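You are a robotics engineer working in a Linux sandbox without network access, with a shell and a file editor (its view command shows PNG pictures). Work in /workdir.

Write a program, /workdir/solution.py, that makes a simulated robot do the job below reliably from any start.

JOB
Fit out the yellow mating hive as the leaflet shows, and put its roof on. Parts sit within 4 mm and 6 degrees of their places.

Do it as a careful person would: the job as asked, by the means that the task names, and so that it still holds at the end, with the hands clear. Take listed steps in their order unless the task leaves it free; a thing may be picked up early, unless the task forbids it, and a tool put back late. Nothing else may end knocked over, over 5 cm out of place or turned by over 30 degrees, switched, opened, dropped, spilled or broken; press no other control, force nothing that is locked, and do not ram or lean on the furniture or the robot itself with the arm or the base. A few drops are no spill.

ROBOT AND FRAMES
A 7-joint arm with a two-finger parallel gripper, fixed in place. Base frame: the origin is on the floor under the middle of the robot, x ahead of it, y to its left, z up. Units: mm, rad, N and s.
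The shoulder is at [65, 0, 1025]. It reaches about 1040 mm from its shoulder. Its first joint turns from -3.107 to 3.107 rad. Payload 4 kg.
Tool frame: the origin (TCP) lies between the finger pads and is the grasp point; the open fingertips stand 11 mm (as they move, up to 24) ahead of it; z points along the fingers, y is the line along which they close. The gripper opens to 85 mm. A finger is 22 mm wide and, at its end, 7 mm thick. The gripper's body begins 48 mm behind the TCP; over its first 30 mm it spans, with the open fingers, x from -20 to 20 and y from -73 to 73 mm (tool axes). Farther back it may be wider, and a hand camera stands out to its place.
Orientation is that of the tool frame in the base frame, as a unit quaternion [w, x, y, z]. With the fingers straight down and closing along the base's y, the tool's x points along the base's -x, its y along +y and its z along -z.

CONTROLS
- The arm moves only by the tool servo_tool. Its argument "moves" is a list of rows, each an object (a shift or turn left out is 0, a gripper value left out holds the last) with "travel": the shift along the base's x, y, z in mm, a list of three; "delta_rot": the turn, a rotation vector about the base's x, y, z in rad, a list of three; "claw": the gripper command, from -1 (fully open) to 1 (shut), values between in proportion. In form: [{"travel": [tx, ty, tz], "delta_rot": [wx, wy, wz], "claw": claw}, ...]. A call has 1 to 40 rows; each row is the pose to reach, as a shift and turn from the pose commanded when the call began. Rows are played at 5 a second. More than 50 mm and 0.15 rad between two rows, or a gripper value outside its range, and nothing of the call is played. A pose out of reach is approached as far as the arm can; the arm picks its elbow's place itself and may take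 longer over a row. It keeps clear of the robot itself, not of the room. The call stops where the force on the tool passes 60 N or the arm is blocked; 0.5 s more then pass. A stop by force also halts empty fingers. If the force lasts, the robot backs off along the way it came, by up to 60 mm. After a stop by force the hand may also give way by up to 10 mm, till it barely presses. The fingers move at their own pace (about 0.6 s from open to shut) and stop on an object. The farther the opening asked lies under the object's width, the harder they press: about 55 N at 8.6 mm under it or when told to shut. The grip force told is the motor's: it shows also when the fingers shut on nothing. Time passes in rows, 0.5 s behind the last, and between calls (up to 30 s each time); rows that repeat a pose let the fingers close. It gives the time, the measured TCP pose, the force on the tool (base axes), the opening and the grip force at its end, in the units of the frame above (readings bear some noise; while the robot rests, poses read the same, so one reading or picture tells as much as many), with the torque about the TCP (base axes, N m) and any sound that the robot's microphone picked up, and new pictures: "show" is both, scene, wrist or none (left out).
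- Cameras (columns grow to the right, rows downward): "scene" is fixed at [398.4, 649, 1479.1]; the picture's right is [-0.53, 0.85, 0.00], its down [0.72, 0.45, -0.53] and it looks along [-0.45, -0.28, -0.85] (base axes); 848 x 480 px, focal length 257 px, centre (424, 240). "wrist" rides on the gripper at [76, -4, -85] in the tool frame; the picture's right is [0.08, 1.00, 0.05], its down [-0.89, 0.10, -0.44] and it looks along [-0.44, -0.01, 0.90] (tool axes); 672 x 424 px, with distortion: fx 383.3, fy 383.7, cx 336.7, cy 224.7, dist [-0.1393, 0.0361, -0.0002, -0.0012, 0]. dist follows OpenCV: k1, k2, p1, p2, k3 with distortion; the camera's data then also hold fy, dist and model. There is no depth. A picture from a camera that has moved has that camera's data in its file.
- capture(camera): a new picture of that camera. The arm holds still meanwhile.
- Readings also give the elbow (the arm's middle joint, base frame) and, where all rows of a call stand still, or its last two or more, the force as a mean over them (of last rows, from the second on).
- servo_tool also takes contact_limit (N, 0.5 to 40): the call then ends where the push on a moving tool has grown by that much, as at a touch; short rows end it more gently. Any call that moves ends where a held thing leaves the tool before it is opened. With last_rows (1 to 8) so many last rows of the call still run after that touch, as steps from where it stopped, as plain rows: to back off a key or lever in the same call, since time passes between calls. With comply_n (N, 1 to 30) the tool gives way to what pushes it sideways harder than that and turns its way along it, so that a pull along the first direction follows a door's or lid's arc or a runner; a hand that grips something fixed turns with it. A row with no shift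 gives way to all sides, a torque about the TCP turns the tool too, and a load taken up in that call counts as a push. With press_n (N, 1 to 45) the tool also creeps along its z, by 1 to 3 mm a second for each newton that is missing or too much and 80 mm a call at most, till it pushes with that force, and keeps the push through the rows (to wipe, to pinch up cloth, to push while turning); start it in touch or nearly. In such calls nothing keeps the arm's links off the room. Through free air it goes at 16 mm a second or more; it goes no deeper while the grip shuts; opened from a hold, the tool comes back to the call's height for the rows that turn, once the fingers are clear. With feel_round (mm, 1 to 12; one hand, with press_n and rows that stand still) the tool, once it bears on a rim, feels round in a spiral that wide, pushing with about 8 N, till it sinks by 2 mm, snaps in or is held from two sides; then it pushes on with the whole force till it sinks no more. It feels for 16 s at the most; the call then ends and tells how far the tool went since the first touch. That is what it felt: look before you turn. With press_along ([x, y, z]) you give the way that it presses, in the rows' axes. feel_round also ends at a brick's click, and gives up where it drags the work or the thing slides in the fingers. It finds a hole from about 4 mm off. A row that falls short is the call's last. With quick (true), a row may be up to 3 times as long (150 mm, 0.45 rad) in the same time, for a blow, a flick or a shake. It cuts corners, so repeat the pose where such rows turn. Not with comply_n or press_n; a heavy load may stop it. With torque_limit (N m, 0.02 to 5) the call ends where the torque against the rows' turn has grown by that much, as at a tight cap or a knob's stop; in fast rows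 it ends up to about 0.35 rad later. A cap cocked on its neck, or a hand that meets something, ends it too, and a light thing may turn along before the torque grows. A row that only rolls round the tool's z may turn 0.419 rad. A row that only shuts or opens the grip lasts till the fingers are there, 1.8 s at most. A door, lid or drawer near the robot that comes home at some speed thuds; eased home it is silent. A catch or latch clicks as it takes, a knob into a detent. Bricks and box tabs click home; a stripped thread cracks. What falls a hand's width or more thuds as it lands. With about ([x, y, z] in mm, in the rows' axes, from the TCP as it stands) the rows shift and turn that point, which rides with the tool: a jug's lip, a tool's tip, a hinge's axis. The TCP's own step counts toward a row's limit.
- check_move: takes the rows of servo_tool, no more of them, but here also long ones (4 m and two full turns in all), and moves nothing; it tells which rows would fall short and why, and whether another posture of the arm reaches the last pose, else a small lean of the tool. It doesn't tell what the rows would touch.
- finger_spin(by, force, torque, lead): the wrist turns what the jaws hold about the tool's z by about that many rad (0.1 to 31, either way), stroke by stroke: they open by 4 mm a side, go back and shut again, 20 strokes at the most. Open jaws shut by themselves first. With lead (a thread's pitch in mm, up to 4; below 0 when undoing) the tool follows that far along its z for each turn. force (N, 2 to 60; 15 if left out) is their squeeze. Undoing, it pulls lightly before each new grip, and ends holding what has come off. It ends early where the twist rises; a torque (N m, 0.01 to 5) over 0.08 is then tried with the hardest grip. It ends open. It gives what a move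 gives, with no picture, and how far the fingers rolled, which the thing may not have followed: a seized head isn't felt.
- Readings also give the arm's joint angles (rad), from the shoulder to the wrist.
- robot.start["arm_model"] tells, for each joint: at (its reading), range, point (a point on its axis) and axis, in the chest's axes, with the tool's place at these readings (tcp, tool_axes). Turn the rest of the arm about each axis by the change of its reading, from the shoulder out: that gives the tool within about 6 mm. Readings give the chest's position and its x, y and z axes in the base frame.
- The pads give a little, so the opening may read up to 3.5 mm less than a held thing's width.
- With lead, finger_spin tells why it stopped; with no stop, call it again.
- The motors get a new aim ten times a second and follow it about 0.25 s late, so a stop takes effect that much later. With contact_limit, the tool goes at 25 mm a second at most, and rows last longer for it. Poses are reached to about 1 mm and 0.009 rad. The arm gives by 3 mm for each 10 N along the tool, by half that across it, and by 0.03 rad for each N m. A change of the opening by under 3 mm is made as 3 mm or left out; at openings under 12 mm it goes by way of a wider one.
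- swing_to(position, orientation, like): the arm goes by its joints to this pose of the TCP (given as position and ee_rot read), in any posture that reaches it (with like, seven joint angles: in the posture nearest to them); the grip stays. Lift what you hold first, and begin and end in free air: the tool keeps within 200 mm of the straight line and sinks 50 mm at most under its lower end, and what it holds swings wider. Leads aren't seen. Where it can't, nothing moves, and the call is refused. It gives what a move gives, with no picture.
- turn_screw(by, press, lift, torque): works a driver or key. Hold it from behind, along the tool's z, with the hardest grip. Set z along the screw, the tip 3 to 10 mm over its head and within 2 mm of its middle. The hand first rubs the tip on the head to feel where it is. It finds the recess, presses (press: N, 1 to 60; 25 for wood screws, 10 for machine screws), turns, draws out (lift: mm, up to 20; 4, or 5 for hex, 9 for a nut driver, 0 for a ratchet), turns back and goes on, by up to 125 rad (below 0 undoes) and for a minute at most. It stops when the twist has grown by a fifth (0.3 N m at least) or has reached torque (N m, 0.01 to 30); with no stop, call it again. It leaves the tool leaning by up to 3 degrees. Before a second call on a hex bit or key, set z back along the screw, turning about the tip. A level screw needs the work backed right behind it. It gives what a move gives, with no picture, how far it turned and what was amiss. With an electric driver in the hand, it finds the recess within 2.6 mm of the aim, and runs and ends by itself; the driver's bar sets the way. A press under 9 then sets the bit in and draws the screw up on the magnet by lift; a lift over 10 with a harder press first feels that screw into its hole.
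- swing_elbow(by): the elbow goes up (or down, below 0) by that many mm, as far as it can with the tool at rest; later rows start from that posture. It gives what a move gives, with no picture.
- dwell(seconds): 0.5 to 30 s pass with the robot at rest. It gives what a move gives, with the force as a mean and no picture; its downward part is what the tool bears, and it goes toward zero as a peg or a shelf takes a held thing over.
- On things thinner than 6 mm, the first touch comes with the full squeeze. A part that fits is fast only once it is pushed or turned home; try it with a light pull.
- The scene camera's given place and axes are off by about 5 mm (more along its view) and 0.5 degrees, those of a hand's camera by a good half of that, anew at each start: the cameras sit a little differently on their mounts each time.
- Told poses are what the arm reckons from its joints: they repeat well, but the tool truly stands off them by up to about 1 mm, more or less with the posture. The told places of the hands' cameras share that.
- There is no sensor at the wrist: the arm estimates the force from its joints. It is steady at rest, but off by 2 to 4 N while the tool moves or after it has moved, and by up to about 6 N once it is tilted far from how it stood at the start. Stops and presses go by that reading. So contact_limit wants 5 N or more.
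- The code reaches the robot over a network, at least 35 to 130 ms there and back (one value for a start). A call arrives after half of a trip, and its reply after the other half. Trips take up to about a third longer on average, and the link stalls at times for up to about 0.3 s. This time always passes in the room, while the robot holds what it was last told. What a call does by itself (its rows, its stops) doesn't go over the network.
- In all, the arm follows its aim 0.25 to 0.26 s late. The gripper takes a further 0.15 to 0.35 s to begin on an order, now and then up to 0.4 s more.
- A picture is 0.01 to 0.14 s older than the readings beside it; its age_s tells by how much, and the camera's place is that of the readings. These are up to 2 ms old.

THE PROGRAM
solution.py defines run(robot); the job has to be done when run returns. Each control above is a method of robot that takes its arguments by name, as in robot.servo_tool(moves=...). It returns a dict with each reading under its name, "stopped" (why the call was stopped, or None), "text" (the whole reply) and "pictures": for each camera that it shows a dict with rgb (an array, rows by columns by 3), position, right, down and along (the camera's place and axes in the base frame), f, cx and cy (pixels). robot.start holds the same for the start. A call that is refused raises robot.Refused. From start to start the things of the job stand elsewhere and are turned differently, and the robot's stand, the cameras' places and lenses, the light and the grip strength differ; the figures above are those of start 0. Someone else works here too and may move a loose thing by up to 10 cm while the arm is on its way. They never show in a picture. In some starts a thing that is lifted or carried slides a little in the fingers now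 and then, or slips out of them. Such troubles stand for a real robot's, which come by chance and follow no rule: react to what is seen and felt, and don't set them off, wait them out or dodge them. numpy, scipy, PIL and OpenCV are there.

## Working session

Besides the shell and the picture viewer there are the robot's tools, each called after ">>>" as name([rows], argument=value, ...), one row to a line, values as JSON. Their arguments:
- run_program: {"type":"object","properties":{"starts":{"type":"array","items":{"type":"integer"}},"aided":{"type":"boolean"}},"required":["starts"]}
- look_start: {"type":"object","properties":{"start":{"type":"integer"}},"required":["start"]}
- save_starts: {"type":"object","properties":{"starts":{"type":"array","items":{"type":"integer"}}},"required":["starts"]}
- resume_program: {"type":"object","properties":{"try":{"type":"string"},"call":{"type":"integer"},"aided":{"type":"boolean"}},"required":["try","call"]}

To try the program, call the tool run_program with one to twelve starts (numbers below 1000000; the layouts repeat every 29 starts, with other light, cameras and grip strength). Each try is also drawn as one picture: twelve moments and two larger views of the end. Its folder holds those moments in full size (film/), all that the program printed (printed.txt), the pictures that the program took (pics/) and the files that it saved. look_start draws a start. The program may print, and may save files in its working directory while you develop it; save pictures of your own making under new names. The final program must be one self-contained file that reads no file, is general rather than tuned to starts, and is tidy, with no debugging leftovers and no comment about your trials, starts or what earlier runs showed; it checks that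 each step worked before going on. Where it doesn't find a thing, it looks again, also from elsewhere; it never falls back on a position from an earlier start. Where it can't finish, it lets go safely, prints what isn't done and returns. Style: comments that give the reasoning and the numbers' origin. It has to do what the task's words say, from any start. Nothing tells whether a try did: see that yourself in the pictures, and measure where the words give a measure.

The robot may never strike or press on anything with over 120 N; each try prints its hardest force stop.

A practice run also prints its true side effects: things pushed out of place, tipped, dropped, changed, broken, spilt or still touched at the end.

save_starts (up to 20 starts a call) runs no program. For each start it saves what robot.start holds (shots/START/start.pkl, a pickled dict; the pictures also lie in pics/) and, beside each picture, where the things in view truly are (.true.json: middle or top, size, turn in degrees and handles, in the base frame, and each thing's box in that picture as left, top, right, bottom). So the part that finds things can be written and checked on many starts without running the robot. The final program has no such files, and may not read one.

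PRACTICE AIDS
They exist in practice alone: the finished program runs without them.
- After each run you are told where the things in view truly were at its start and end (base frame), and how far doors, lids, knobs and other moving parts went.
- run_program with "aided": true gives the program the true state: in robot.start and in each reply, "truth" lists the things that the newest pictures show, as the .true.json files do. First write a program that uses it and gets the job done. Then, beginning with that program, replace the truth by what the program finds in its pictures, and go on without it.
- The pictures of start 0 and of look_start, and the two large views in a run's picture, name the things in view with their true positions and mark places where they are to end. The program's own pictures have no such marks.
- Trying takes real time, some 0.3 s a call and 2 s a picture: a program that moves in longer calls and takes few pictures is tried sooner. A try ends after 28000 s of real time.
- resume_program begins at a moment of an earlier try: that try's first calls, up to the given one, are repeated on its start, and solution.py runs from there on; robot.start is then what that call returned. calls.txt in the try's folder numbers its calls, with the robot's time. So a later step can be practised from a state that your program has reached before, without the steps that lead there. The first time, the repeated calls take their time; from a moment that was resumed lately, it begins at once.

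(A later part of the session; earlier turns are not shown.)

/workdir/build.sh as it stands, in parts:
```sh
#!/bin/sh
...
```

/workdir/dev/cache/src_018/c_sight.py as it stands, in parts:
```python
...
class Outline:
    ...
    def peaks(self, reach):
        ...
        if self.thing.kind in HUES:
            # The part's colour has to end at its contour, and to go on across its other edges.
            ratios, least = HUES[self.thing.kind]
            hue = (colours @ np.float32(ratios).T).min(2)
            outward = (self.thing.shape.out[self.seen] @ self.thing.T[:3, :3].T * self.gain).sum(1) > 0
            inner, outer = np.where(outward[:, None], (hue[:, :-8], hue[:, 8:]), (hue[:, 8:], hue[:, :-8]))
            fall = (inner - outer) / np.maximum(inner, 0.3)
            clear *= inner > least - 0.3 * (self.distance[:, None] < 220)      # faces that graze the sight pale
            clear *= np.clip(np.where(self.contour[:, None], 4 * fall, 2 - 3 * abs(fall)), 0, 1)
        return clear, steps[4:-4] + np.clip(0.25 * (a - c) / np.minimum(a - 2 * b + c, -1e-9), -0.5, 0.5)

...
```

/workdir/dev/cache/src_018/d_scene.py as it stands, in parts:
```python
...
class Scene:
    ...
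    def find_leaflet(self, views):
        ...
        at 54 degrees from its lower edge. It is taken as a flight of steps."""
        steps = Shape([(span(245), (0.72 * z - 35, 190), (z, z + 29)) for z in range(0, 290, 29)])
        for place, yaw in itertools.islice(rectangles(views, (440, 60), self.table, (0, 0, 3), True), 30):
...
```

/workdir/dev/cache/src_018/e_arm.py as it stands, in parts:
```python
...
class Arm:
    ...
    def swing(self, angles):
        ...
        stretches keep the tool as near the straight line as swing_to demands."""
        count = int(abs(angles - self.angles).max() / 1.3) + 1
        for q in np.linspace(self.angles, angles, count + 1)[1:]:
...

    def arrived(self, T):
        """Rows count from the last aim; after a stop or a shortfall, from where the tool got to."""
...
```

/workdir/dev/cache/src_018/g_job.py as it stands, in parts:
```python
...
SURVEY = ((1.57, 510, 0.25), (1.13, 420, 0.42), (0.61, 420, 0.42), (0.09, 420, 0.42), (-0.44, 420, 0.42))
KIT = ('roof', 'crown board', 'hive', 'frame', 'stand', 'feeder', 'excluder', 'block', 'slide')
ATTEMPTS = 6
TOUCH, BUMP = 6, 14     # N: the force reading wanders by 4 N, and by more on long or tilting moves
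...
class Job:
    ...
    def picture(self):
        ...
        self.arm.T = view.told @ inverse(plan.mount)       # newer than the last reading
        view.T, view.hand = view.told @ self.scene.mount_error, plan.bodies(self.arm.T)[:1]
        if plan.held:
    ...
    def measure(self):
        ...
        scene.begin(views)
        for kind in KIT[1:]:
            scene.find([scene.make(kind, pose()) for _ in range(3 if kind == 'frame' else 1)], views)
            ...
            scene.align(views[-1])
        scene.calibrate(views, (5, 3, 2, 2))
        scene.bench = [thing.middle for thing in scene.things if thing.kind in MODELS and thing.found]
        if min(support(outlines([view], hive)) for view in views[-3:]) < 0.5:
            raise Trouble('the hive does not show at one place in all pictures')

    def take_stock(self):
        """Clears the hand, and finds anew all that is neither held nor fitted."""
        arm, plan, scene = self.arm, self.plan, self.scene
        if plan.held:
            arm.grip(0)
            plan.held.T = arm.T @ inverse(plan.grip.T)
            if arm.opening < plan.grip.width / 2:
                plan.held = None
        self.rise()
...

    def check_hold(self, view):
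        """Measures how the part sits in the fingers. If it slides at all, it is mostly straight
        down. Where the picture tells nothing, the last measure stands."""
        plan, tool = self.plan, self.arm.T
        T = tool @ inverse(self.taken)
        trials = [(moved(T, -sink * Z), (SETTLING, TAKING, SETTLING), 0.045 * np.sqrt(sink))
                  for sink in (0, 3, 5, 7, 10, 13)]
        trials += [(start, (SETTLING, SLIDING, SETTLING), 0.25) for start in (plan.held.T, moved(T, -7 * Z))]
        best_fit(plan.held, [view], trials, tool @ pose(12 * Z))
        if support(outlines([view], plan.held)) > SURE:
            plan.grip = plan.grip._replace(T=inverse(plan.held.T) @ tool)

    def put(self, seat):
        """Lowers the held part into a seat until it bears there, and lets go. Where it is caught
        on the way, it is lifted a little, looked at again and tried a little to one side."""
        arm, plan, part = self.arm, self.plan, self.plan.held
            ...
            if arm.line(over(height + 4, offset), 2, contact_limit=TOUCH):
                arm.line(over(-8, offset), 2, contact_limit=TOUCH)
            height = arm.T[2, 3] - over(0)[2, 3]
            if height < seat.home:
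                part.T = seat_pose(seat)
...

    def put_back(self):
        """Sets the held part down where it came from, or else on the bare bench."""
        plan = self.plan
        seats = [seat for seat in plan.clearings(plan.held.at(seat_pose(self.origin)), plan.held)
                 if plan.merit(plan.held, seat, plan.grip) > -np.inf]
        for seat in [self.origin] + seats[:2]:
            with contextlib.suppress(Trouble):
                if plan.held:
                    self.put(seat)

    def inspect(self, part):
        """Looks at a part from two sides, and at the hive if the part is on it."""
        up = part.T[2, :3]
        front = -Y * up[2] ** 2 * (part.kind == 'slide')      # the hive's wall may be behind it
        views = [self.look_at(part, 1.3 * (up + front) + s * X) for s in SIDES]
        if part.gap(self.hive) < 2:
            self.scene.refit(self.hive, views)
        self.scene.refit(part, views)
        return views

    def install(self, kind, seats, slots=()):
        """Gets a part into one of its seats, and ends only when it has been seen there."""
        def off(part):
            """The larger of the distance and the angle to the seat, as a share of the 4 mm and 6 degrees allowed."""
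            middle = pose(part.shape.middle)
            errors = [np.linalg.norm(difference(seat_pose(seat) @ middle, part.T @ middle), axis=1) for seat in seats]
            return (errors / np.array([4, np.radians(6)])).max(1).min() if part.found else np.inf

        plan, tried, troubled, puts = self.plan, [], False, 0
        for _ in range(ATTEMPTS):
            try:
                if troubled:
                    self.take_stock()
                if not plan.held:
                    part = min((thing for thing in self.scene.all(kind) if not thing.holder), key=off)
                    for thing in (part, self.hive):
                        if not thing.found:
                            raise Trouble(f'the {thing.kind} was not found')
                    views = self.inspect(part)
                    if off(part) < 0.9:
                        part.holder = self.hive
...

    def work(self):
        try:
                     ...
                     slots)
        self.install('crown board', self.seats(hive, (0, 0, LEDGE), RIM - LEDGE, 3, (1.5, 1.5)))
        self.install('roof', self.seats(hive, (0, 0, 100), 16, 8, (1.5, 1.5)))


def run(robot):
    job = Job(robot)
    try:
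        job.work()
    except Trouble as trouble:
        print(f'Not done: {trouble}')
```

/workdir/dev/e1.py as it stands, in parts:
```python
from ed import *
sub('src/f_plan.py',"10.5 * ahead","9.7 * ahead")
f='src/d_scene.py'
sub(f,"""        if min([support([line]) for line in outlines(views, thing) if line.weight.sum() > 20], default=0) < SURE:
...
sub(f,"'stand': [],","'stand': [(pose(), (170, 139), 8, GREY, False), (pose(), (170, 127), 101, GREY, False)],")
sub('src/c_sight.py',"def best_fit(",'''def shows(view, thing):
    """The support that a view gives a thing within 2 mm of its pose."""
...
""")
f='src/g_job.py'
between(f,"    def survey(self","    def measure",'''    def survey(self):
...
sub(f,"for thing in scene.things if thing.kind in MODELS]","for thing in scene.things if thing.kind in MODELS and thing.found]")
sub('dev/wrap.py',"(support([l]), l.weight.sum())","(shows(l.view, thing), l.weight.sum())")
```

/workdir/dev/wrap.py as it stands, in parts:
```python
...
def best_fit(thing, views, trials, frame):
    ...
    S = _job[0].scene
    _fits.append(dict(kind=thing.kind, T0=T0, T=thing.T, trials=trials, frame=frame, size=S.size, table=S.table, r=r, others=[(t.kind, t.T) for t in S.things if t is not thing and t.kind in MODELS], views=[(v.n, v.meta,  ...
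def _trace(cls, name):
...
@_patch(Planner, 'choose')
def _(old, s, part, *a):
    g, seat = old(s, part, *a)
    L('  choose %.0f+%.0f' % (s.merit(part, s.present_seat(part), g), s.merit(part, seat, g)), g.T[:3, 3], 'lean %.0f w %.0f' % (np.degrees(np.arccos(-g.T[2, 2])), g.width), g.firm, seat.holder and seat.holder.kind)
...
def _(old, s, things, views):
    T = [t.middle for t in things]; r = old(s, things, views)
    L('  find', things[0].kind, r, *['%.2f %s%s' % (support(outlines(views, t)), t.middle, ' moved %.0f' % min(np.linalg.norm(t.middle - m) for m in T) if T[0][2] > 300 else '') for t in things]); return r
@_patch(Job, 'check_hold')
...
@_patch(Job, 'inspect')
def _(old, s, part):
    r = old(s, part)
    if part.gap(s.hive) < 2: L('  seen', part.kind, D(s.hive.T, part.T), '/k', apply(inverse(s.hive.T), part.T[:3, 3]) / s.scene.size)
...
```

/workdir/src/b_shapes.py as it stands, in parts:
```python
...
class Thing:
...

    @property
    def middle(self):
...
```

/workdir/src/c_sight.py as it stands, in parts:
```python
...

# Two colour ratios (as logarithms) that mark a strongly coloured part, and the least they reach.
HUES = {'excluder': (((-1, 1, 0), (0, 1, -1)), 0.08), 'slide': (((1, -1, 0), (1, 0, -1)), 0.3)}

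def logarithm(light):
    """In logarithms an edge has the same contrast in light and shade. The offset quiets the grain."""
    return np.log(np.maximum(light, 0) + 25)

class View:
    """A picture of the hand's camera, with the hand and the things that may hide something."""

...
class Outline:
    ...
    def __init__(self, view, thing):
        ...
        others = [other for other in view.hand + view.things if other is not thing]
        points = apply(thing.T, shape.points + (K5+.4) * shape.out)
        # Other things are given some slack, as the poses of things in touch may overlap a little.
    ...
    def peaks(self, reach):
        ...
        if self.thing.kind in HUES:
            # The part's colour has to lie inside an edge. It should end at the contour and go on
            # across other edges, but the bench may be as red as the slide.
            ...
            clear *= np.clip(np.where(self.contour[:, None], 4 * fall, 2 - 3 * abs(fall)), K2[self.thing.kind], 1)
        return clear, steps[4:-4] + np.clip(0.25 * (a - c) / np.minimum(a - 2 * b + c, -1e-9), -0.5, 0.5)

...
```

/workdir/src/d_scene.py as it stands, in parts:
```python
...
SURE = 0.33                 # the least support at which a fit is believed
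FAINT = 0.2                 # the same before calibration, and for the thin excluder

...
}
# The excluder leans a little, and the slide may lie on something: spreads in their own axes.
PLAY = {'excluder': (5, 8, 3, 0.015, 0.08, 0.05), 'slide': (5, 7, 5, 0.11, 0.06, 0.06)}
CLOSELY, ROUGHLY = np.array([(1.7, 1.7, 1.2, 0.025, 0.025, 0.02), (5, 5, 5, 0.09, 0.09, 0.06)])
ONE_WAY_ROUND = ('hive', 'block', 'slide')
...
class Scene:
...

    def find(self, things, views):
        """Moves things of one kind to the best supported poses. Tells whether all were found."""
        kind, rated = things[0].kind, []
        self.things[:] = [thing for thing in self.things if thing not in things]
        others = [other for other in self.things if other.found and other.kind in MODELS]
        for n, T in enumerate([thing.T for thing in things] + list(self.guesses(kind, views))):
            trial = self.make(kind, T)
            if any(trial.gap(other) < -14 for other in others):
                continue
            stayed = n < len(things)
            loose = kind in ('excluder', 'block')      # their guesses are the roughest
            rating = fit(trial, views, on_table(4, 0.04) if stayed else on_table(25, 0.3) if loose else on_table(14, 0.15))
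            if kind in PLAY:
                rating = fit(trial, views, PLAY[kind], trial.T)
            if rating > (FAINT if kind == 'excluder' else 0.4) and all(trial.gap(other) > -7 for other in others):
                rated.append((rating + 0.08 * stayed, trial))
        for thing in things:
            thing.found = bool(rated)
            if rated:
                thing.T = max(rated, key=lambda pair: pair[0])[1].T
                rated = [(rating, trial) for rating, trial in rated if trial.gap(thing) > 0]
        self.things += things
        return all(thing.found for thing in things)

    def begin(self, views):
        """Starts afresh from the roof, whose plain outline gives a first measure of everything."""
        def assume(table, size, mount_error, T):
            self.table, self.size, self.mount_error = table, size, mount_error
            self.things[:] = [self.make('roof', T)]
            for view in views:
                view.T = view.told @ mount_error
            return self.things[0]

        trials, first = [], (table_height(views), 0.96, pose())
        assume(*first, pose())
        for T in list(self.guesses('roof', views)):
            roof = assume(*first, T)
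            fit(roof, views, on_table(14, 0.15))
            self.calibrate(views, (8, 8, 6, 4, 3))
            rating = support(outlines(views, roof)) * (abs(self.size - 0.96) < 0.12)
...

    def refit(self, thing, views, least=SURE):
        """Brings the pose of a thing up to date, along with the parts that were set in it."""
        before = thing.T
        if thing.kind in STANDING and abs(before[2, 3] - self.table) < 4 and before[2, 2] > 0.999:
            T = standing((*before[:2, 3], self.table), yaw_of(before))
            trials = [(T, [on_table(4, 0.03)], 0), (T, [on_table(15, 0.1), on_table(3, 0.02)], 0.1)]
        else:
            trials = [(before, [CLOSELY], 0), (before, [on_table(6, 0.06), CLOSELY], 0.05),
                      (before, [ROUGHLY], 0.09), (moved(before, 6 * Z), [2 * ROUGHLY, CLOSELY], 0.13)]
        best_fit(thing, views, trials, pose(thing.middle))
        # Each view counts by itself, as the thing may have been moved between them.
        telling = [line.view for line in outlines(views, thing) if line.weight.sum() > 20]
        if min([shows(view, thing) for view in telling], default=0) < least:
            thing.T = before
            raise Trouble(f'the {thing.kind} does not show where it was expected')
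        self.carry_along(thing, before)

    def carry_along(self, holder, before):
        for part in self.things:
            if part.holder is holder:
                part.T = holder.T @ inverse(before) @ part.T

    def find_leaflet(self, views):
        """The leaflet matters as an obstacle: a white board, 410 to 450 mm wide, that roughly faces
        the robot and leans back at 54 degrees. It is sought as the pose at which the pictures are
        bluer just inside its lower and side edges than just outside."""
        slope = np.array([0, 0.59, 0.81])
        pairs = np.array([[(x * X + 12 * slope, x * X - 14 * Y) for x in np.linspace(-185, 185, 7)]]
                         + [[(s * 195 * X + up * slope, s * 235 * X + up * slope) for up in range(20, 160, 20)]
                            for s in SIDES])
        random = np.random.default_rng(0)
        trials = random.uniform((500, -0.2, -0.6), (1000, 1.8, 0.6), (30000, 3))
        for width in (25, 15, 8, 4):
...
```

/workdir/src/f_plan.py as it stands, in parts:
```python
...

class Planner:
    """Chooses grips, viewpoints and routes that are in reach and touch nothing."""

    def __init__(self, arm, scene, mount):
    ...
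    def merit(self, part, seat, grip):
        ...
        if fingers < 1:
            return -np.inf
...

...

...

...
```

```bash
cd /workdir && python - <<'E'
import glob,re,numpy as np
R={}
for f in glob.glob('runs/018_*/log.txt'):
    s=open(f).read().split('MEASURED')[0]
    for m in re.finditer(r'find (.*?) True (.*)',s): R.setdefault(m[1],[]).extend(float(x) for x in re.findall(r'(\d\.\d\d) \[',m[2]))
for k,v in R.items(): print(k,*sorted(v)[:12])
E
sed -n 1,8p runs/018_start0/log.txt | cut -c1-220; grep -h "blocked\|short" runs/01[78]_*/log.txt | grep "#" | cut -c1-200; grep -n "hive r" runs/018_start9/log.txt | awk '{print $1,$2,$(NF-2)}' | tr '\n' ' '
```

```text
crown board 0.5 0.74 0.76 0.79 0.8 0.81 0.81 0.82 0.83 0.84 0.86 0.87
hive 0.5 0.58 0.62 0.64 0.64 0.67 0.67 0.74 0.75 0.76 0.78 0.81
frame 0.56 0.56 0.58 0.59 0.59 0.6 0.62 0.62 0.63 0.64 0.64 0.64
stand 0.66 0.69 0.71 0.71 0.72 0.72 0.73 0.75 0.75 0.78 0.79 0.82
feeder 0.57 0.59 0.63 0.65 0.66 0.66 0.68 0.68 0.7 0.7 0.71 0.76
excluder 0.24 0.28 0.28 0.32 0.33 0.35 0.35 0.35 0.39 0.42 0.44 0.46
block 0.66 0.7 0.7 0.72 0.72 0.73 0.73 0.73 0.74 0.74 0.79
slide 0.42 0.44 0.64 0.64 0.66 0.67 0.68 0.69 0.7 0.73 0.74
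   #1 t1 line [  -2.  394. 1063.] e [ 0.3  0.1 -0.4] [-4.5 -1.   1.2] F [-0.9, -1.2, -0.6] w 85.3
   #2 t2 line [   10.   409.  1064.] e [ 0.7  0.   0.2] [-4.  -0.6  1.8] F [-0.8, -2.2, -0.8] w 85.3
   #3 t4 line [   20.   425.  1067.] e [ 0.3  0.3 -0.3] [-2.1 -2.3  0.1] F [-0.6, -1.7, -0.1] w 85.3
   #4 t5 line [   21.   427.  1069.] e [ -8.2 -12.8  -6.8] [-59.7 -30.6 158.3] F [-0.3, -1.8, -1.7] w 85.3 stopped in row 2: the arm was blocked (arm near the robot's body)
TROUBLE stopped in row 2: the arm was blocked (arm near the robot's body); the commanded pose is now the measured one
   #5 t6 line [   41.   486.  1076.] e [ 0.3 -0.1  0.3] [-1.8 -1.9  0.1] F [0.2, -0.5, -1.1] w 85.3
   #6 t8 line [   64.   539.  1080.] e [-0.9 -0.4 -0.1] [-1.7  1.   0.5] F [0.6, -0.6, -1.0] w 85.3
   #7 t9 line [   94.   590.  1082.] e [-0.6 -0.  -0.1] [-2.4  1.3  4.2] F [-0.3, -1.2, 0.0] w 85.3
   #1 t1 swing [ -21.  391. 1068.] e [-39.4 -50.3 -34.6] [-205.1  -75.8  634.3] F [0.4, -0.5, -1.9] w 85.3 stopped: the arm was blocked (arm near the robot's body)
   #2 t2 line [ -21.  391. 1068.] e [ -9.5 -15.5  -6.4] [-49.   -8.4 159.7] F [1.0, -0.8, -0.6] w 85.3 stopped in row 1: the arm was blocked (arm near the robot's body)
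   #339 t760 line [   71.   489.  1158.] e [ 4.6 -2.4 -4.5] [-12.1  28.6 -54.6] F [-1.1, -1.6, -1.3] w 21.2 stopped in row 4: the arm was blocked (arm near the robot's body)
   #344 t764 line [   68.   492.  1161.] e [ 1.7  0.2 -0.6] [-2.8  5.1 -9.9] F [-0.1, -2.3, -4.3] w 21.2 stopped in row 1: the arm was blocked (arm near the robot's body)
   #4 t5 line [   21.   427.  1069.] e [ -8.2 -12.8  -6.8] [-59.7 -30.6 158.3] F [-0.3, -1.8, -1.7] w 85.3 stopped in row 2: the arm was blocked (arm near the robot's body)
59: fit3 0.6,0.4,1.1/-0.2 63: fit5 0.5,0.7,1.5/-0.3 75: fit6 0.4,0.5,0.6/-0.3 92: fit10 1.0,-0.3,1.0/-0.2 96: fit12 1.1,-0.2,1.1/-0.2 108: fit13 0.6,-0.1,0.5/-0.3 134: fit18 1.4,0.2,0.6/-0.3 138: fit20 0.8,0.1,0.9/-0.3 150: fit21 1.0,0.0,0.8/-0.2 172: fit26 0.5,0.9,1.5/-0.7 176: fit28 0.7,0.3,1.0/-0.2 188: fit29 0.1,0.1,0.3/-0.3 210: fit34 0.5,-0.4,0.8/-0.3 214: fit36 0.6,-0.3,1.2/-0.3 226: fit37 0.5,-0.5,0.8/-0.3 249: fit42 0.3,-0.3,1.0/-0.2 253: fit44 0.5,-0.4,1.1/-0.2 264: fit45 0.5,-0.7,0.7/-0.2 362: fit58 0.4,-0.2,1.1/-0.3 366: fit60 0.6,-0.5,1.2/-0.2 377: fit61 0.1,-0.7,1.3/-0.4 400: fit65 0.5,0.1,1.1/-0.3 417: fit68 -0.1,0.5,0.8/-0.3 439: fit72 0.3,-0.4,1.1/-0.2 455: fit75 0.3,-0.4,1.3/-0.2 
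```

```bash
cd /workdir/dev && export OMP_NUM_THREADS=1 && rm ../src/a_k.py && python - <<'E'
from ed import *
f='src/c_sight.py'
sub(f,"K1 ** 2","0.07 ** 2"); sub(f,"shape.points + (K5+.4) * shape.out)","shape.points + 0.75 * shape.out)"); sub(f,"(K5+.4)","0.75"); sub(f,"K4 *","4 *"); sub('src/b_shapes.py',"K5 *","0.35 *")
between(f,"# Two colour ratios","\n\ndef logarithm","""# The two strongly coloured parts: two colour ratios (as logarithms) that mark them; the least that
# these reach from afar and from close by, where grazing sight pales the excluder; and what an edge
# still counts without a change of colour, as a bench may be as red as the slide.
HUES = {'excluder': (((-1, 1, 0), (0, 1, -1)), 0.08, -0.2, 0),
        'slide': (((1, -1, 0), (1, 0, -1)), 0.3, 0.3, 0.6)}
""")
between(f,"            # The part's colour has to lie inside","        return clear, steps[4:-4]","""            # The part's colour has to end at its contour, and to go on across its other edges.
            ratios, afar, close, plain = HUES[self.thing.kind]
            hue = ((colours + 0.3 * (light > 249)) @ np.float32(ratios).T).min(2)    # allows for overexposure
            outward = (self.thing.shape.out[self.seen] @ self.thing.T[:3, :3].T * self.gain).sum(1) > 0
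            inner, outer = np.where(outward[:, None], (hue[:, :-8], hue[:, 8:]), (hue[:, 8:], hue[:, :-8]))
            fall = (inner - outer) / np.maximum(inner, 0.3)
            clear *= inner > np.where(self.distance[:, None] < 220, close, afar)
            clear *= np.clip(np.where(self.contour[:, None], 4 * fall, 2 - 3 * abs(fall)), plain, 1)
""")
sub(f,"if other is not thing]\n        points","if other.shape is not shape]\n        points")
sub(f,"with the hand and the things that may hide something","with what may hide something in it: the hand with its\n    load as they stood then, and the things")

f='src/d_scene.py'
sub(f,"FAINT = 0.2                 # the same before calibration, and for the thin excluder","FAINT = 0.2                 # the same where something else vouches for it, such as the colour")
between(f,"# The excluder leans a little","CLOSELY, ROUGHLY","# Spreads of a part that rests where it is thought to, and of one that may be caught on something.\n")
between(f,"    def find(self","    def begin",'''    def find(self, things, views):
        """Moves things of one kind to where the views show them: as they were, or else at the best
        supported poses. One that shows nowhere keeps its pose, and counts as not found."""
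        kind = things[0].kind
        self.things[:] = [thing for thing in self.things if thing not in things]
        others = [other for other in self.things if other.found and other.kind in MODELS]

        def sightings(poses, spread, bonus):
            for trial in (self.make(kind, T) for T in poses):
                if all(trial.gap(other) > -14 for other in others):
                    rating = fit(trial, views, spread)
                    if kind not in STANDING:
                        rating = fit(trial, views, 2 * CLOSELY)
                    # Chance gives a large outline up to 0.45 somewhere on the bench.
                    if rating + bonus > (FAINT if kind in HUES else 0.48) + 0.1 * (kind == 'slide'):
                        if all(trial.gap(other) > -7 for other in others):
                            yield rating + bonus, trial

        rated = list(sightings([thing.T for thing in things], on_table(7, 0.06), 0.1))
        if len(rated) < len(things) or not all(thing.found for thing in things):
            rough = kind in ('excluder', 'block')
            rated += sightings(self.guesses(kind, views), on_table(25, 0.3) if rough else on_table(14, 0.15), 0)
        missing = list(things)
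        for _, trial in sorted(rated, key=lambda pair: -pair[0]):
            if missing and all(trial.gap(thing) > 0 for thing in things if thing not in missing):
                nearest = min(missing, key=lambda thing: np.linalg.norm(thing.middle - trial.middle))
                self.shift(nearest, trial.T)
                missing.remove(nearest)
        for thing in things:
            thing.found = thing not in missing
        self.things += things

    def find_loose(self, views):
        for kind in RESTS:
            things = [thing for thing in self.all(kind) if not thing.holder]
            if things:
                self.find(things, views)

''')
between(f,"    def refit(self","    def find_leaflet",'''    def refit(self, thing, views, least=SURE):
        """Brings the pose of a thing up to date. Tells whether enough of it was in view for that."""
        before = thing.T
        if thing.kind in STANDING and abs(before[2, 3] - self.table) < 4 and before[2, 2] > 0.999:
            T = standing((*before[:2, 3], self.table), yaw_of(before))
            trials = [(T, [on_table(4, 0.03)], 0), (T, [on_table(15, 0.1), on_table(3, 0.02)], 0.1)]
        else:
            trials = [(before, [CLOSELY], 0), (before, [on_table(6, 0.06), CLOSELY], 0.05),
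                      (before, [ROUGHLY], 0.09), (moved(before, 6 * Z), [2 * ROUGHLY, CLOSELY], 0.13)]
        best_fit(thing, views, trials, pose(thing.middle))
        # Each view counts by itself, as the thing may have been moved between them.
        ratings = [shows(line.view, thing) for line in outlines(views, thing) if line.weight.sum() > 20]
        T, thing.T = thing.T, before
        if ratings:
            thing.found = min(ratings) > (FAINT if thing.kind in HUES else least)
            if not thing.found:
                raise Trouble(f'the {thing.kind} does not show where it was expected')
            self.shift(thing, T)
        return bool(ratings)

    def shift(self, thing, T):
        """Gives a thing a new pose, along with the parts that were set in it."""
        for part in self.things:
            if part.holder is thing:
                part.T = T @ inverse(thing.T) @ part.T
        thing.T = T

''')
sub(f,"(s * 195 * X + up * slope, s * 235 * X + up * slope)","(s * 203 * X + up * slope, s * 245 * X + up * slope)")
sub(f,"pairs = np.array([[","pairs = self.size * np.array([[")
sub(f,"(500, -0.2, -0.6), (1000, 1.8, 0.6), (30000, 3)","(550, 0, -0.5), (950, 1.5, 0.5), (30000, 3)")

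f='src/e_arm.py'
between(f,"        count = int(abs(angles - self.angles)","    def arrived",'''        if mast_room(self.upper * bent(*self.angles[:2])[:, 2], self.wrist(self.T)) < 5:
            self.line(turn(-0.13 * Z, self.shoulder) @ self.aim)      # close to the mast swing_to balks
        count = int(abs(angles - self.angles).max() / 1.3) + 1
        for q in np.linspace(self.angles, angles, count + 1)[1:]:
            T = self.tool(q)
            quaternion = np.roll(Rotation.from_matrix(T[:3, :3]).as_quat(), 1)
            with contextlib.suppress(self.robot.Refused):
                self.read(self.robot.swing_to(position=T[:3, 3].tolist(), orientation=quaternion.tolist(),
                                              like=q.tolist()))
                if self.arrived(T):
                    continue
            for between in np.linspace(self.angles, q, 5)[1:]:
                self.move(self.tool(between))

''')

f='src/f_plan.py'
sub(f,"""        if fingers < 1:
            return -np.inf
""","""        if fingers < 1:
            return -np.inf
        # At the end of its reach the arm cannot lift straight up, so the part may brush past something.
        top = moved(tool, (self.ceiling(part) + 15 - part.at(tool @ inverse(grip.T)).heights.min()) * Z)
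        drawn = self.arm.drawn_in(top)
        if drawn is not top and any(self.room(part.at(T @ inverse(grip.T)), part) < -2
                                    for T in np.linspace(poses[0], drawn, 6)):
            return -np.inf
""")
between(f,"    def headroom(self","    def aloft",'''    def ceiling(self, part):
        """The top of the tallest loose thing other than the part. Above that height the way stays
        free even if someone moves a thing."""
        tops = [thing.heights.max() for thing in self.scene.things if thing.kind in MODELS and thing is not part]
        return max([self.scene.table + RIM] + tops)

    def headroom(self, T):
        return min(body.heights.min() for body in self.bodies(T)) - self.ceiling(self.held)

''')
sub(f,"from the wanted side (in its own\n        axes, toward the camera).","from the wanted side.")
sub(f,"        wanted = thing.T[:3, :3] @ unit(wanted)\n","")
sub(f,"rated.append((wanted @ side","rated.append((unit(wanted) @ side")
sub(f,"(self.scene.table + RIM + 150 - thing.middle[2])","(self.ceiling(None) + 150 - thing.middle[2])")

f='src/g_job.py'
sub(f,"KIT = ('roof', 'crown board', 'hive', 'frame', 'stand', 'feeder', 'excluder', 'block', 'slide')\nATTEMPTS = 6","ATTEMPTS = 10           # for each part; every move and every fresh look is one")
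sub(f,"plan.bodies(self.arm.T)[:1]","plan.bodies(self.arm.T)")
sub(f,"for kind in KIT[1:]:","for kind in list(RESTS)[1:]:")
sub(f,"        scene.calibrate(views, (5, 3, 2, 2))\n","        scene.calibrate(views, (5, 3, 2, 2))\n        scene.find_loose(views)\n")
between(f,"    def take_stock","    @property",'''    def take_stock(self):
        """Clears the hand, and finds anew all that is not yet fitted."""
        self.put_back()
        self.rise()
        self.arm.grip(WIDEST)
        self.scene.find_loose(self.survey())

''')
between(f,"    def check_hold","    def put(self",'''    def check_hold(self, view):
        """Measures how the part sits in the fingers. If it slides at all, it is mostly downward, as
        it is turned now or was on its way. Where the picture tells nothing, the last measure stands."""
        plan, tool = self.plan, self.arm.T
        T = tool @ inverse(self.taken)
        up = T[:3, :3] @ self.origin.T[2, :3]
        ups = unit(np.linspace(Z, up, 1 if up[2] > 0.9 else 4))
        trials = [(moved(T, -sink * up), (SETTLING, TAKING, SETTLING), 0.045 * np.sqrt(sink))
                  for sink, up in [(0, Z), *itertools.product((3, 5, 7, 10, 13), ups)]]
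        trials += [(start, (SETTLING, SLIDING, SETTLING), 0.25) for start in (plan.held.T, moved(T, -7 * Z))]
        best_fit(plan.held, [view], trials, tool @ pose(12 * Z))
        if support(outlines([view], plan.held)) > SURE:
            plan.grip = plan.grip._replace(T=inverse(plan.held.T) @ tool)

''')
sub(f,"""arm.line(over(-8, offset), 2, contact_limit=TOUCH)
            height = arm.T[2, 3] - over(0)[2, 3]
""","""arm.line(over(-12, offset), 2, contact_limit=TOUCH)
            height = arm.T[2, 3] - over(0)[2, 3]
            if height < -10:
                raise Trouble(f'nothing bears the {part.kind} at its place')
""")
between(f,"    def put_back","    def work(self",'''    def put_back(self):
        """Sets a held part down where it came from, or else on the bare bench, or else on whatever
        is below it. One that has slipped out is thought to lie under the hand."""
        arm, plan, part = self.arm, self.plan, self.plan.held
        if not part:
            return
        seats = [seat for seat in plan.clearings(part.at(self.origin.T), part)
                 if plan.merit(part, seat, plan.grip) > -np.inf]
        for seat in [self.origin, *seats[:2], None]:
            with contextlib.suppress(Trouble):
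                arm.grip(0)
                part.T = arm.T @ inverse(plan.grip.T)
                fall = (self.scene.table - part.heights.min()) * Z
                if arm.opening < plan.grip.width / 2:
                    plan.held, part.T, part.found = None, moved(part.T, fall), False
                elif seat:
                    self.put(seat)
                else:
                    arm.line(moved(arm.aim, fall), contact_limit=TOUCH)
                    part.T = arm.T @ inverse(plan.grip.T)
                    self.withdraw(arm.opening + 11)
            if not plan.held:
                return
        raise Trouble(f'the {part.kind} cannot be set down')

    def inspect(self, thing, twist):
        """Looks at a thing from two sides, and at the hive if the thing is on it. If it does not
        show, it is looked at from two other sides. Gives the views."""
        fitted = thing.gap(self.hive) < 2
        axes = (self.hive if fitted else thing).T[:3, :3] * [[1], [1], [0]]
        front = -1.3 * Y * (thing.kind in ('slide', 'roof'))      # from there the hive's entrance shows
        for turned, least in ((twist, SURE), (twist + 0.7, FAINT + 0.05)):
            views = [self.look_at(thing, 1.3 * Z + apply(turn(s * turned * Z), axes @ (front + s * X))) for s in SIDES]
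            with contextlib.suppress(Trouble):
                if fitted:
                    self.scene.refit(self.hive, views, least)
                if self.scene.refit(thing, views, least):
                    return views
        thing.found = False
        raise Trouble(f'the {thing.kind} was not found')

    def install(self, kind, seats, slots=()):
        """Gets a part into one of its seats, and ends only when it has been seen there."""
        plan, tried, troubles, troubled = self.plan, [], 0, False
        for _ in range(ATTEMPTS):
            try:
                if troubled:
                    self.take_stock()
                part = min((thing for thing in self.scene.all(kind) if not thing.holder),
                           key=lambda thing: misfit(thing, seats))
                views = self.inspect(part, -0.4 * (troubles % 3 == 2))
                if misfit(part, seats) < 0.9:
                    part.holder = self.hive
                    return
                grip, seat = plan.choose(part, [seats, slots] + 2 * [plan.clearings(part, part)], tried)
                if seat.holder not in (None, self.hive):
                    self.inspect(seat.holder, 0)      # it may be out of view once the part is held
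                tried.append(grip.T)
                self.take(part, grip, views)
                self.put(seat)
                troubled = False
            except Trouble as trouble:
                print(f'Looking again, as {trouble}.')
                troubles, troubled = troubles + 1, True
        raise Trouble(f'the {kind} could not be brought to its place')

''')
sub(f,"(0, 0, LEDGE), RIM - LEDGE, 3,","(0, 0, LEDGE), RIM - LEDGE, 2.3,")
sub(f,"(0, 0, 100), 16, 8, (1.5, 1.5)))\n","(0, 0, 102), RIM - 102, 5, (1.5, 1.5)))\n")
between(f,"def run(robot):",None,'''def run(robot):
    job = Job(robot)
    try:
        job.work()
        print('The hive is fitted out and has its roof on.')
    except (Trouble, robot.Refused) as trouble:
        fitted = [thing.kind for thing in job.scene.things if thing.holder]
        print(f'Not done, as {trouble}. Still to be fitted: {", ".join(ORDER[len(fitted):])}.')
    with contextlib.suppress(Trouble, robot.Refused):
        job.stand_clear()
''')
sub(f,"    def work(self):",'''    def stand_clear(self):
        self.put_back()
        self.travel(self.plan.above(self.arm.aim, 120))

    def work(self):''')
sub(f,"ATTEMPTS = 10 ","ORDER = ('excluder', 'feeder', 'frame', 'frame', 'frame', 'slide', 'crown board', 'roof')\nATTEMPTS = 10 ")
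sub('src/f_plan.py',"\n\nclass Planner:",'''

def misfit(part, seats):
    """How far a part is from the nearest of its seats, as a share of the 4 mm and 6 degrees that
    are allowed. The heights of all its corners count too, as they tell of an edge that is caught."""
    def share(seated):
        angle = np.linalg.norm(difference(seated.T, part.T)[1])
        return max(np.linalg.norm(part.middle - seated.middle) / 4, np.degrees(angle) / 6,
                   abs(part.heights - seated.heights).max() / 4.5)

    return min(share(part.at(seat_pose(seat))) for seat in seats)


class Planner:''')
f='dev/wrap.py'
sub(f,"L('  find', things[0].kind, r, *","L('  find', things[0].kind, all(t.found for t in things), *")
sub(f,"def _(old, s, part):\n    r = old(s, part)","def _(old, s, part, *a):\n    r = old(s, part, *a)")
sub(f,"[(h.shape.lo, h.shape.hi, h.T) for h in v.hand]","[(h.shape.lo, h.shape.hi, h.T) for h in v.hand if h.shape is not thing.shape]")
E
sed -i 's/in KIT\[1:\]/in list(RESTS)[1:]/' cal0.py; python leaf.py | awk '{printf "%s %s %s %s; ",$1,$2,$3,$8}'; cat p2.py
```

```text
012_start29 [5.4 4.9 1.6]; 012_start30 [3.3 9.0 -0.6]; 012_start31 [-0.6 11.5 0.4]; 012_start32 [2.8 -0.4 1.6]; 012_start33 [12.6 8.3 0.1]; 012_start34 [0.9 -1.9 0.1]; 012_start35 [-6.9 10.3 2.5]; 012_start36 [-2.0 -0.2 -0.6]; 012_start37 [1.5 -5.0 2.7]; 012_start38 [5.8 -5.6 -0.9]; 18_0 [6.8 2.5 3.4]; 18_2 [-2.2 0.3 -0.6]; 18_3 [11.7 -9.9 -0.2]; 18_4 [4.2 11.1 -0.4]; 18_5 [-2.1 -6.3 0.9]; 18_6 [-1.4 5.5 0.9]; 18_7 [-6.8 0.8 -1.0]; 18_8 [2.3 -1.8 -0.6]; 18_9 [-1.6 6.1 1.9]; 18_10 [-3.0 -5.7 0.1]; 18_11 [1.6 1.5 0.4]; 18_12 [-9.2 -4.0 -1.4]; from lib import *
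import sys,time
for s in eval(sys.argv[1]):
    S,P=true_scene(s); h=S.all('hive')[0]; k=S.size; t0=time.time(); row=[]; a=P.arm
    def seats(h,place,depth,n=2,y0=0): return [Seat(h,standing(k*np.array(place),y+y0),depth*k,drop=8) for y in (0,np.pi)[:n]]
    S.bench=[t.middle for t in S.things if t.kind in MODELS]; S.all('excluder')[0].T=seat_pose(seats(h,(GROOVE,0,FLOOR),106)[0]); S.all('feeder')[0].T=seat_pose(seats(h,(68,0,FLOOR),106)[0])
    for f,x in zip(S.all('frame'),NOTCHES): f.T=seat_pose(seats(h,(x,0,22),94)[0])
    sl=S.all('slide')[0]; b=S.all('block')[0]; fin=seats(h,(ENTRANCE,-WALL-2.3,FLOOR),35,1); slots=seats(b,(0,SHORT_SLOT,6),22)+[q for y in (5,42,80) for q in seats(b,(0,y,6),22,2,np.pi/2)]
    def pol(T,ax): return '%3.0f@%3.0f/%4.0f'%(np.linalg.norm((T[:3,3]-a.shoulder)[:2]),np.degrees(a.bearing(T[:3,3])),np.degrees(wrap(np.arctan2(ax[1],ax[0])-a.bearing(T[:3,3]))))
    F=seat_pose(fin[0]); Q=seat_pose(slots[0])
    row+=['slide',pol(sl.T,sl.T[:3,2]),'knob' if sl.T[2,1]>0 else 'flat','slot',pol(Q,-Q[:3,1]),'fin',pol(F,-F[:3,1])]
    G=grips_of('slide',k); W=P.present_seat(sl).depth; row+=['n',sum(P.merit(sl,Seat(None,sl.T,W),g)>-np.inf for g in G),sum(P.merit(sl,fin[0],g)>-np.inf for g in G)]
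    for i in range(4):
        try: g,seat=P.choose(sl,[fin,slots]+[P.clearings(sl,sl)]*2,[])
        except Trouble: row.append('NONE'); break
        row.append('%s(%.0f+%.0f %s%.0f,%.0f)'%(seat.holder and seat.holder.kind,P.merit(sl,P.present_seat(sl),g),P.merit(sl,seat,g),'' if g.firm else 'R%d '%g.cost,np.degrees(np.arccos(-g.T[2,2])),g.width)); sl.T=seat_pose(seat)
        if seat.holder is h: break
    print('%2d'%s,*row,'%.0fs'%(time.time()-t0),flush=True)
```

```bash
cd /workdir/dev && export OMP_NUM_THREADS=1 && python - <<'E'
from ed import *
sub('src/d_scene.py',"if other.found and other.kind in MODELS]","if other.found and other.kind in MODELS and other.holder not in things]")
sub('dev/lib.py',"(0.72 * z - 35, 190)","(0.72 * z - 40, 185)")
E
(python p2.py "range(0,29,2)" & python p2.py "range(1,29,2)"; wait) | sort -n | cut -c1-2,22-27,45-200; cd ..; ./build.sh
```

```text
 0 knob  fin 552@ 66/ 144 n 76 21 None(127+127 75,43) block(90+114 15,43) hive(78+77 10,16) 16s
 1 knob  fin 578@ 26/   7 n 68 5 block(114+114 55,44) hive(125+123 10,16) 2s
 2 knob  fin 374@ 49/ -99 n 86 23 block(120+82 65,43) hive(96+106 0,16) 3s
 3 knob  fin 478@ 44/ -96 n 55 25 block(112+97 55,43) hive(125+125 10,16) 3s
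 4 knob  fin 503@ 16/-117 n 49 22 block(95+113 35,41) hive(111+109 0,15) 2s
 5 knob  fin 596@ 52/-118 n 4 23 None(34+97 R25 85,50) block(107+117 45,43) hive(97+124 10,16) 26s
 6 knob  fin 704@ 57/ -29 n 1 6 None(36+56 R40 85,49) block(112+114 55,43) hive(67+72 10,16) 21s
 7 knob  fin 609@ 33/  39 n 99 12 block(89+109 65,42) hive(120+121 10,15) 2s
 8 knob  fin 675@ 44/  17 n 44 8 None(102+104 105,41) block(124+97 75,41) hive(80+99 5,15) 18s
 9 knob  fin 634@ 44/  96 n 10 22 None(70+92 125,41) block(115+109 65,41) hive(121+125 10,15) 13s
10 knob  fin 467@ 48/ 164 n 62 10 block(111+109 65,42) hive(84+107 0,15) 2s
11 knob  fin 380@ 40/ 172 n 44 6 None(113+118 85,41) block(110+114 55,41) hive(125+107 10,15) 10s
12 knob  fin 736@ 43/  -1 n 55 2 block(111+114 55,42) hive(98+52 15,15) 2s
13 knob  fin 389@ 47/-131 n 93 21 None(118+121 85,43) block(100+121 35,43) hive(125+119 10,16) 16s
14 knob  fin 583@ 62/  69 n 70 16 block(86+91 65,44) hive(79+92 5,16) 3s
15 knob  fin 507@ 50/ 176 n 34 7 block(86+113 55,41) hive(112+121 10,15) 2s
16 knob  fin 567@ 52/-179 n 40 8 block(75+114 45,41) hive(125+125 10,15) 2s
17 knob  fin 458@ 54/ -63 n 46 22 block(86+124 25,41) hive(111+111 0,15) 2s
18 flat  fin 656@ 42/  20 n 4 10 None(83+85 110,15) block(82+115 40,15) hive(115+106 0,15) 5s
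19 knob  fin 442@ 17/ 165 n 90 9 block(126+104 75,42) hive(125+116 10,15) 3s
20 knob  fin 584@ 47/  -5 n 52 5 block(54+52 65,43) hive(125+124 10,16) 2s
21 knob  fin 521@ 52/  96 n 4 22 block(74+85 45,43) hive(93+94 5,16) 2s
22 knob  fin 455@ 36/-122 n 54 22 block(110+110 55,42) hive(122+125 10,15) 3s
23 knob  fin 527@ 50/-161 n 26 16 block(109+107 55,41) hive(83+101 5,15) 2s
24 knob  fin 672@ 51/   8 n 52 5 None(82+104 105,41) block(103+118 45,41) hive(115+95 0,15) 17s
25 knob  fin 413@ 41/-163 n 123 8 block(118+109 65,42) hive(119+111 10,15) 3s
26 knob  fin 473@ 38/ -83 n 42 24 None(103+112 95,42) block(118+109 65,42) hive(90+98 5,15) 16s
27 knob  fin 488@ 42/ 177 n 50 6 block(95+95 65,44) hive(125+119 10,16) 3s
28 knob  fin 570@ 39/ 169 n 54 11 block(112+76 75,43) hive(100+125 10,16) 2s
```

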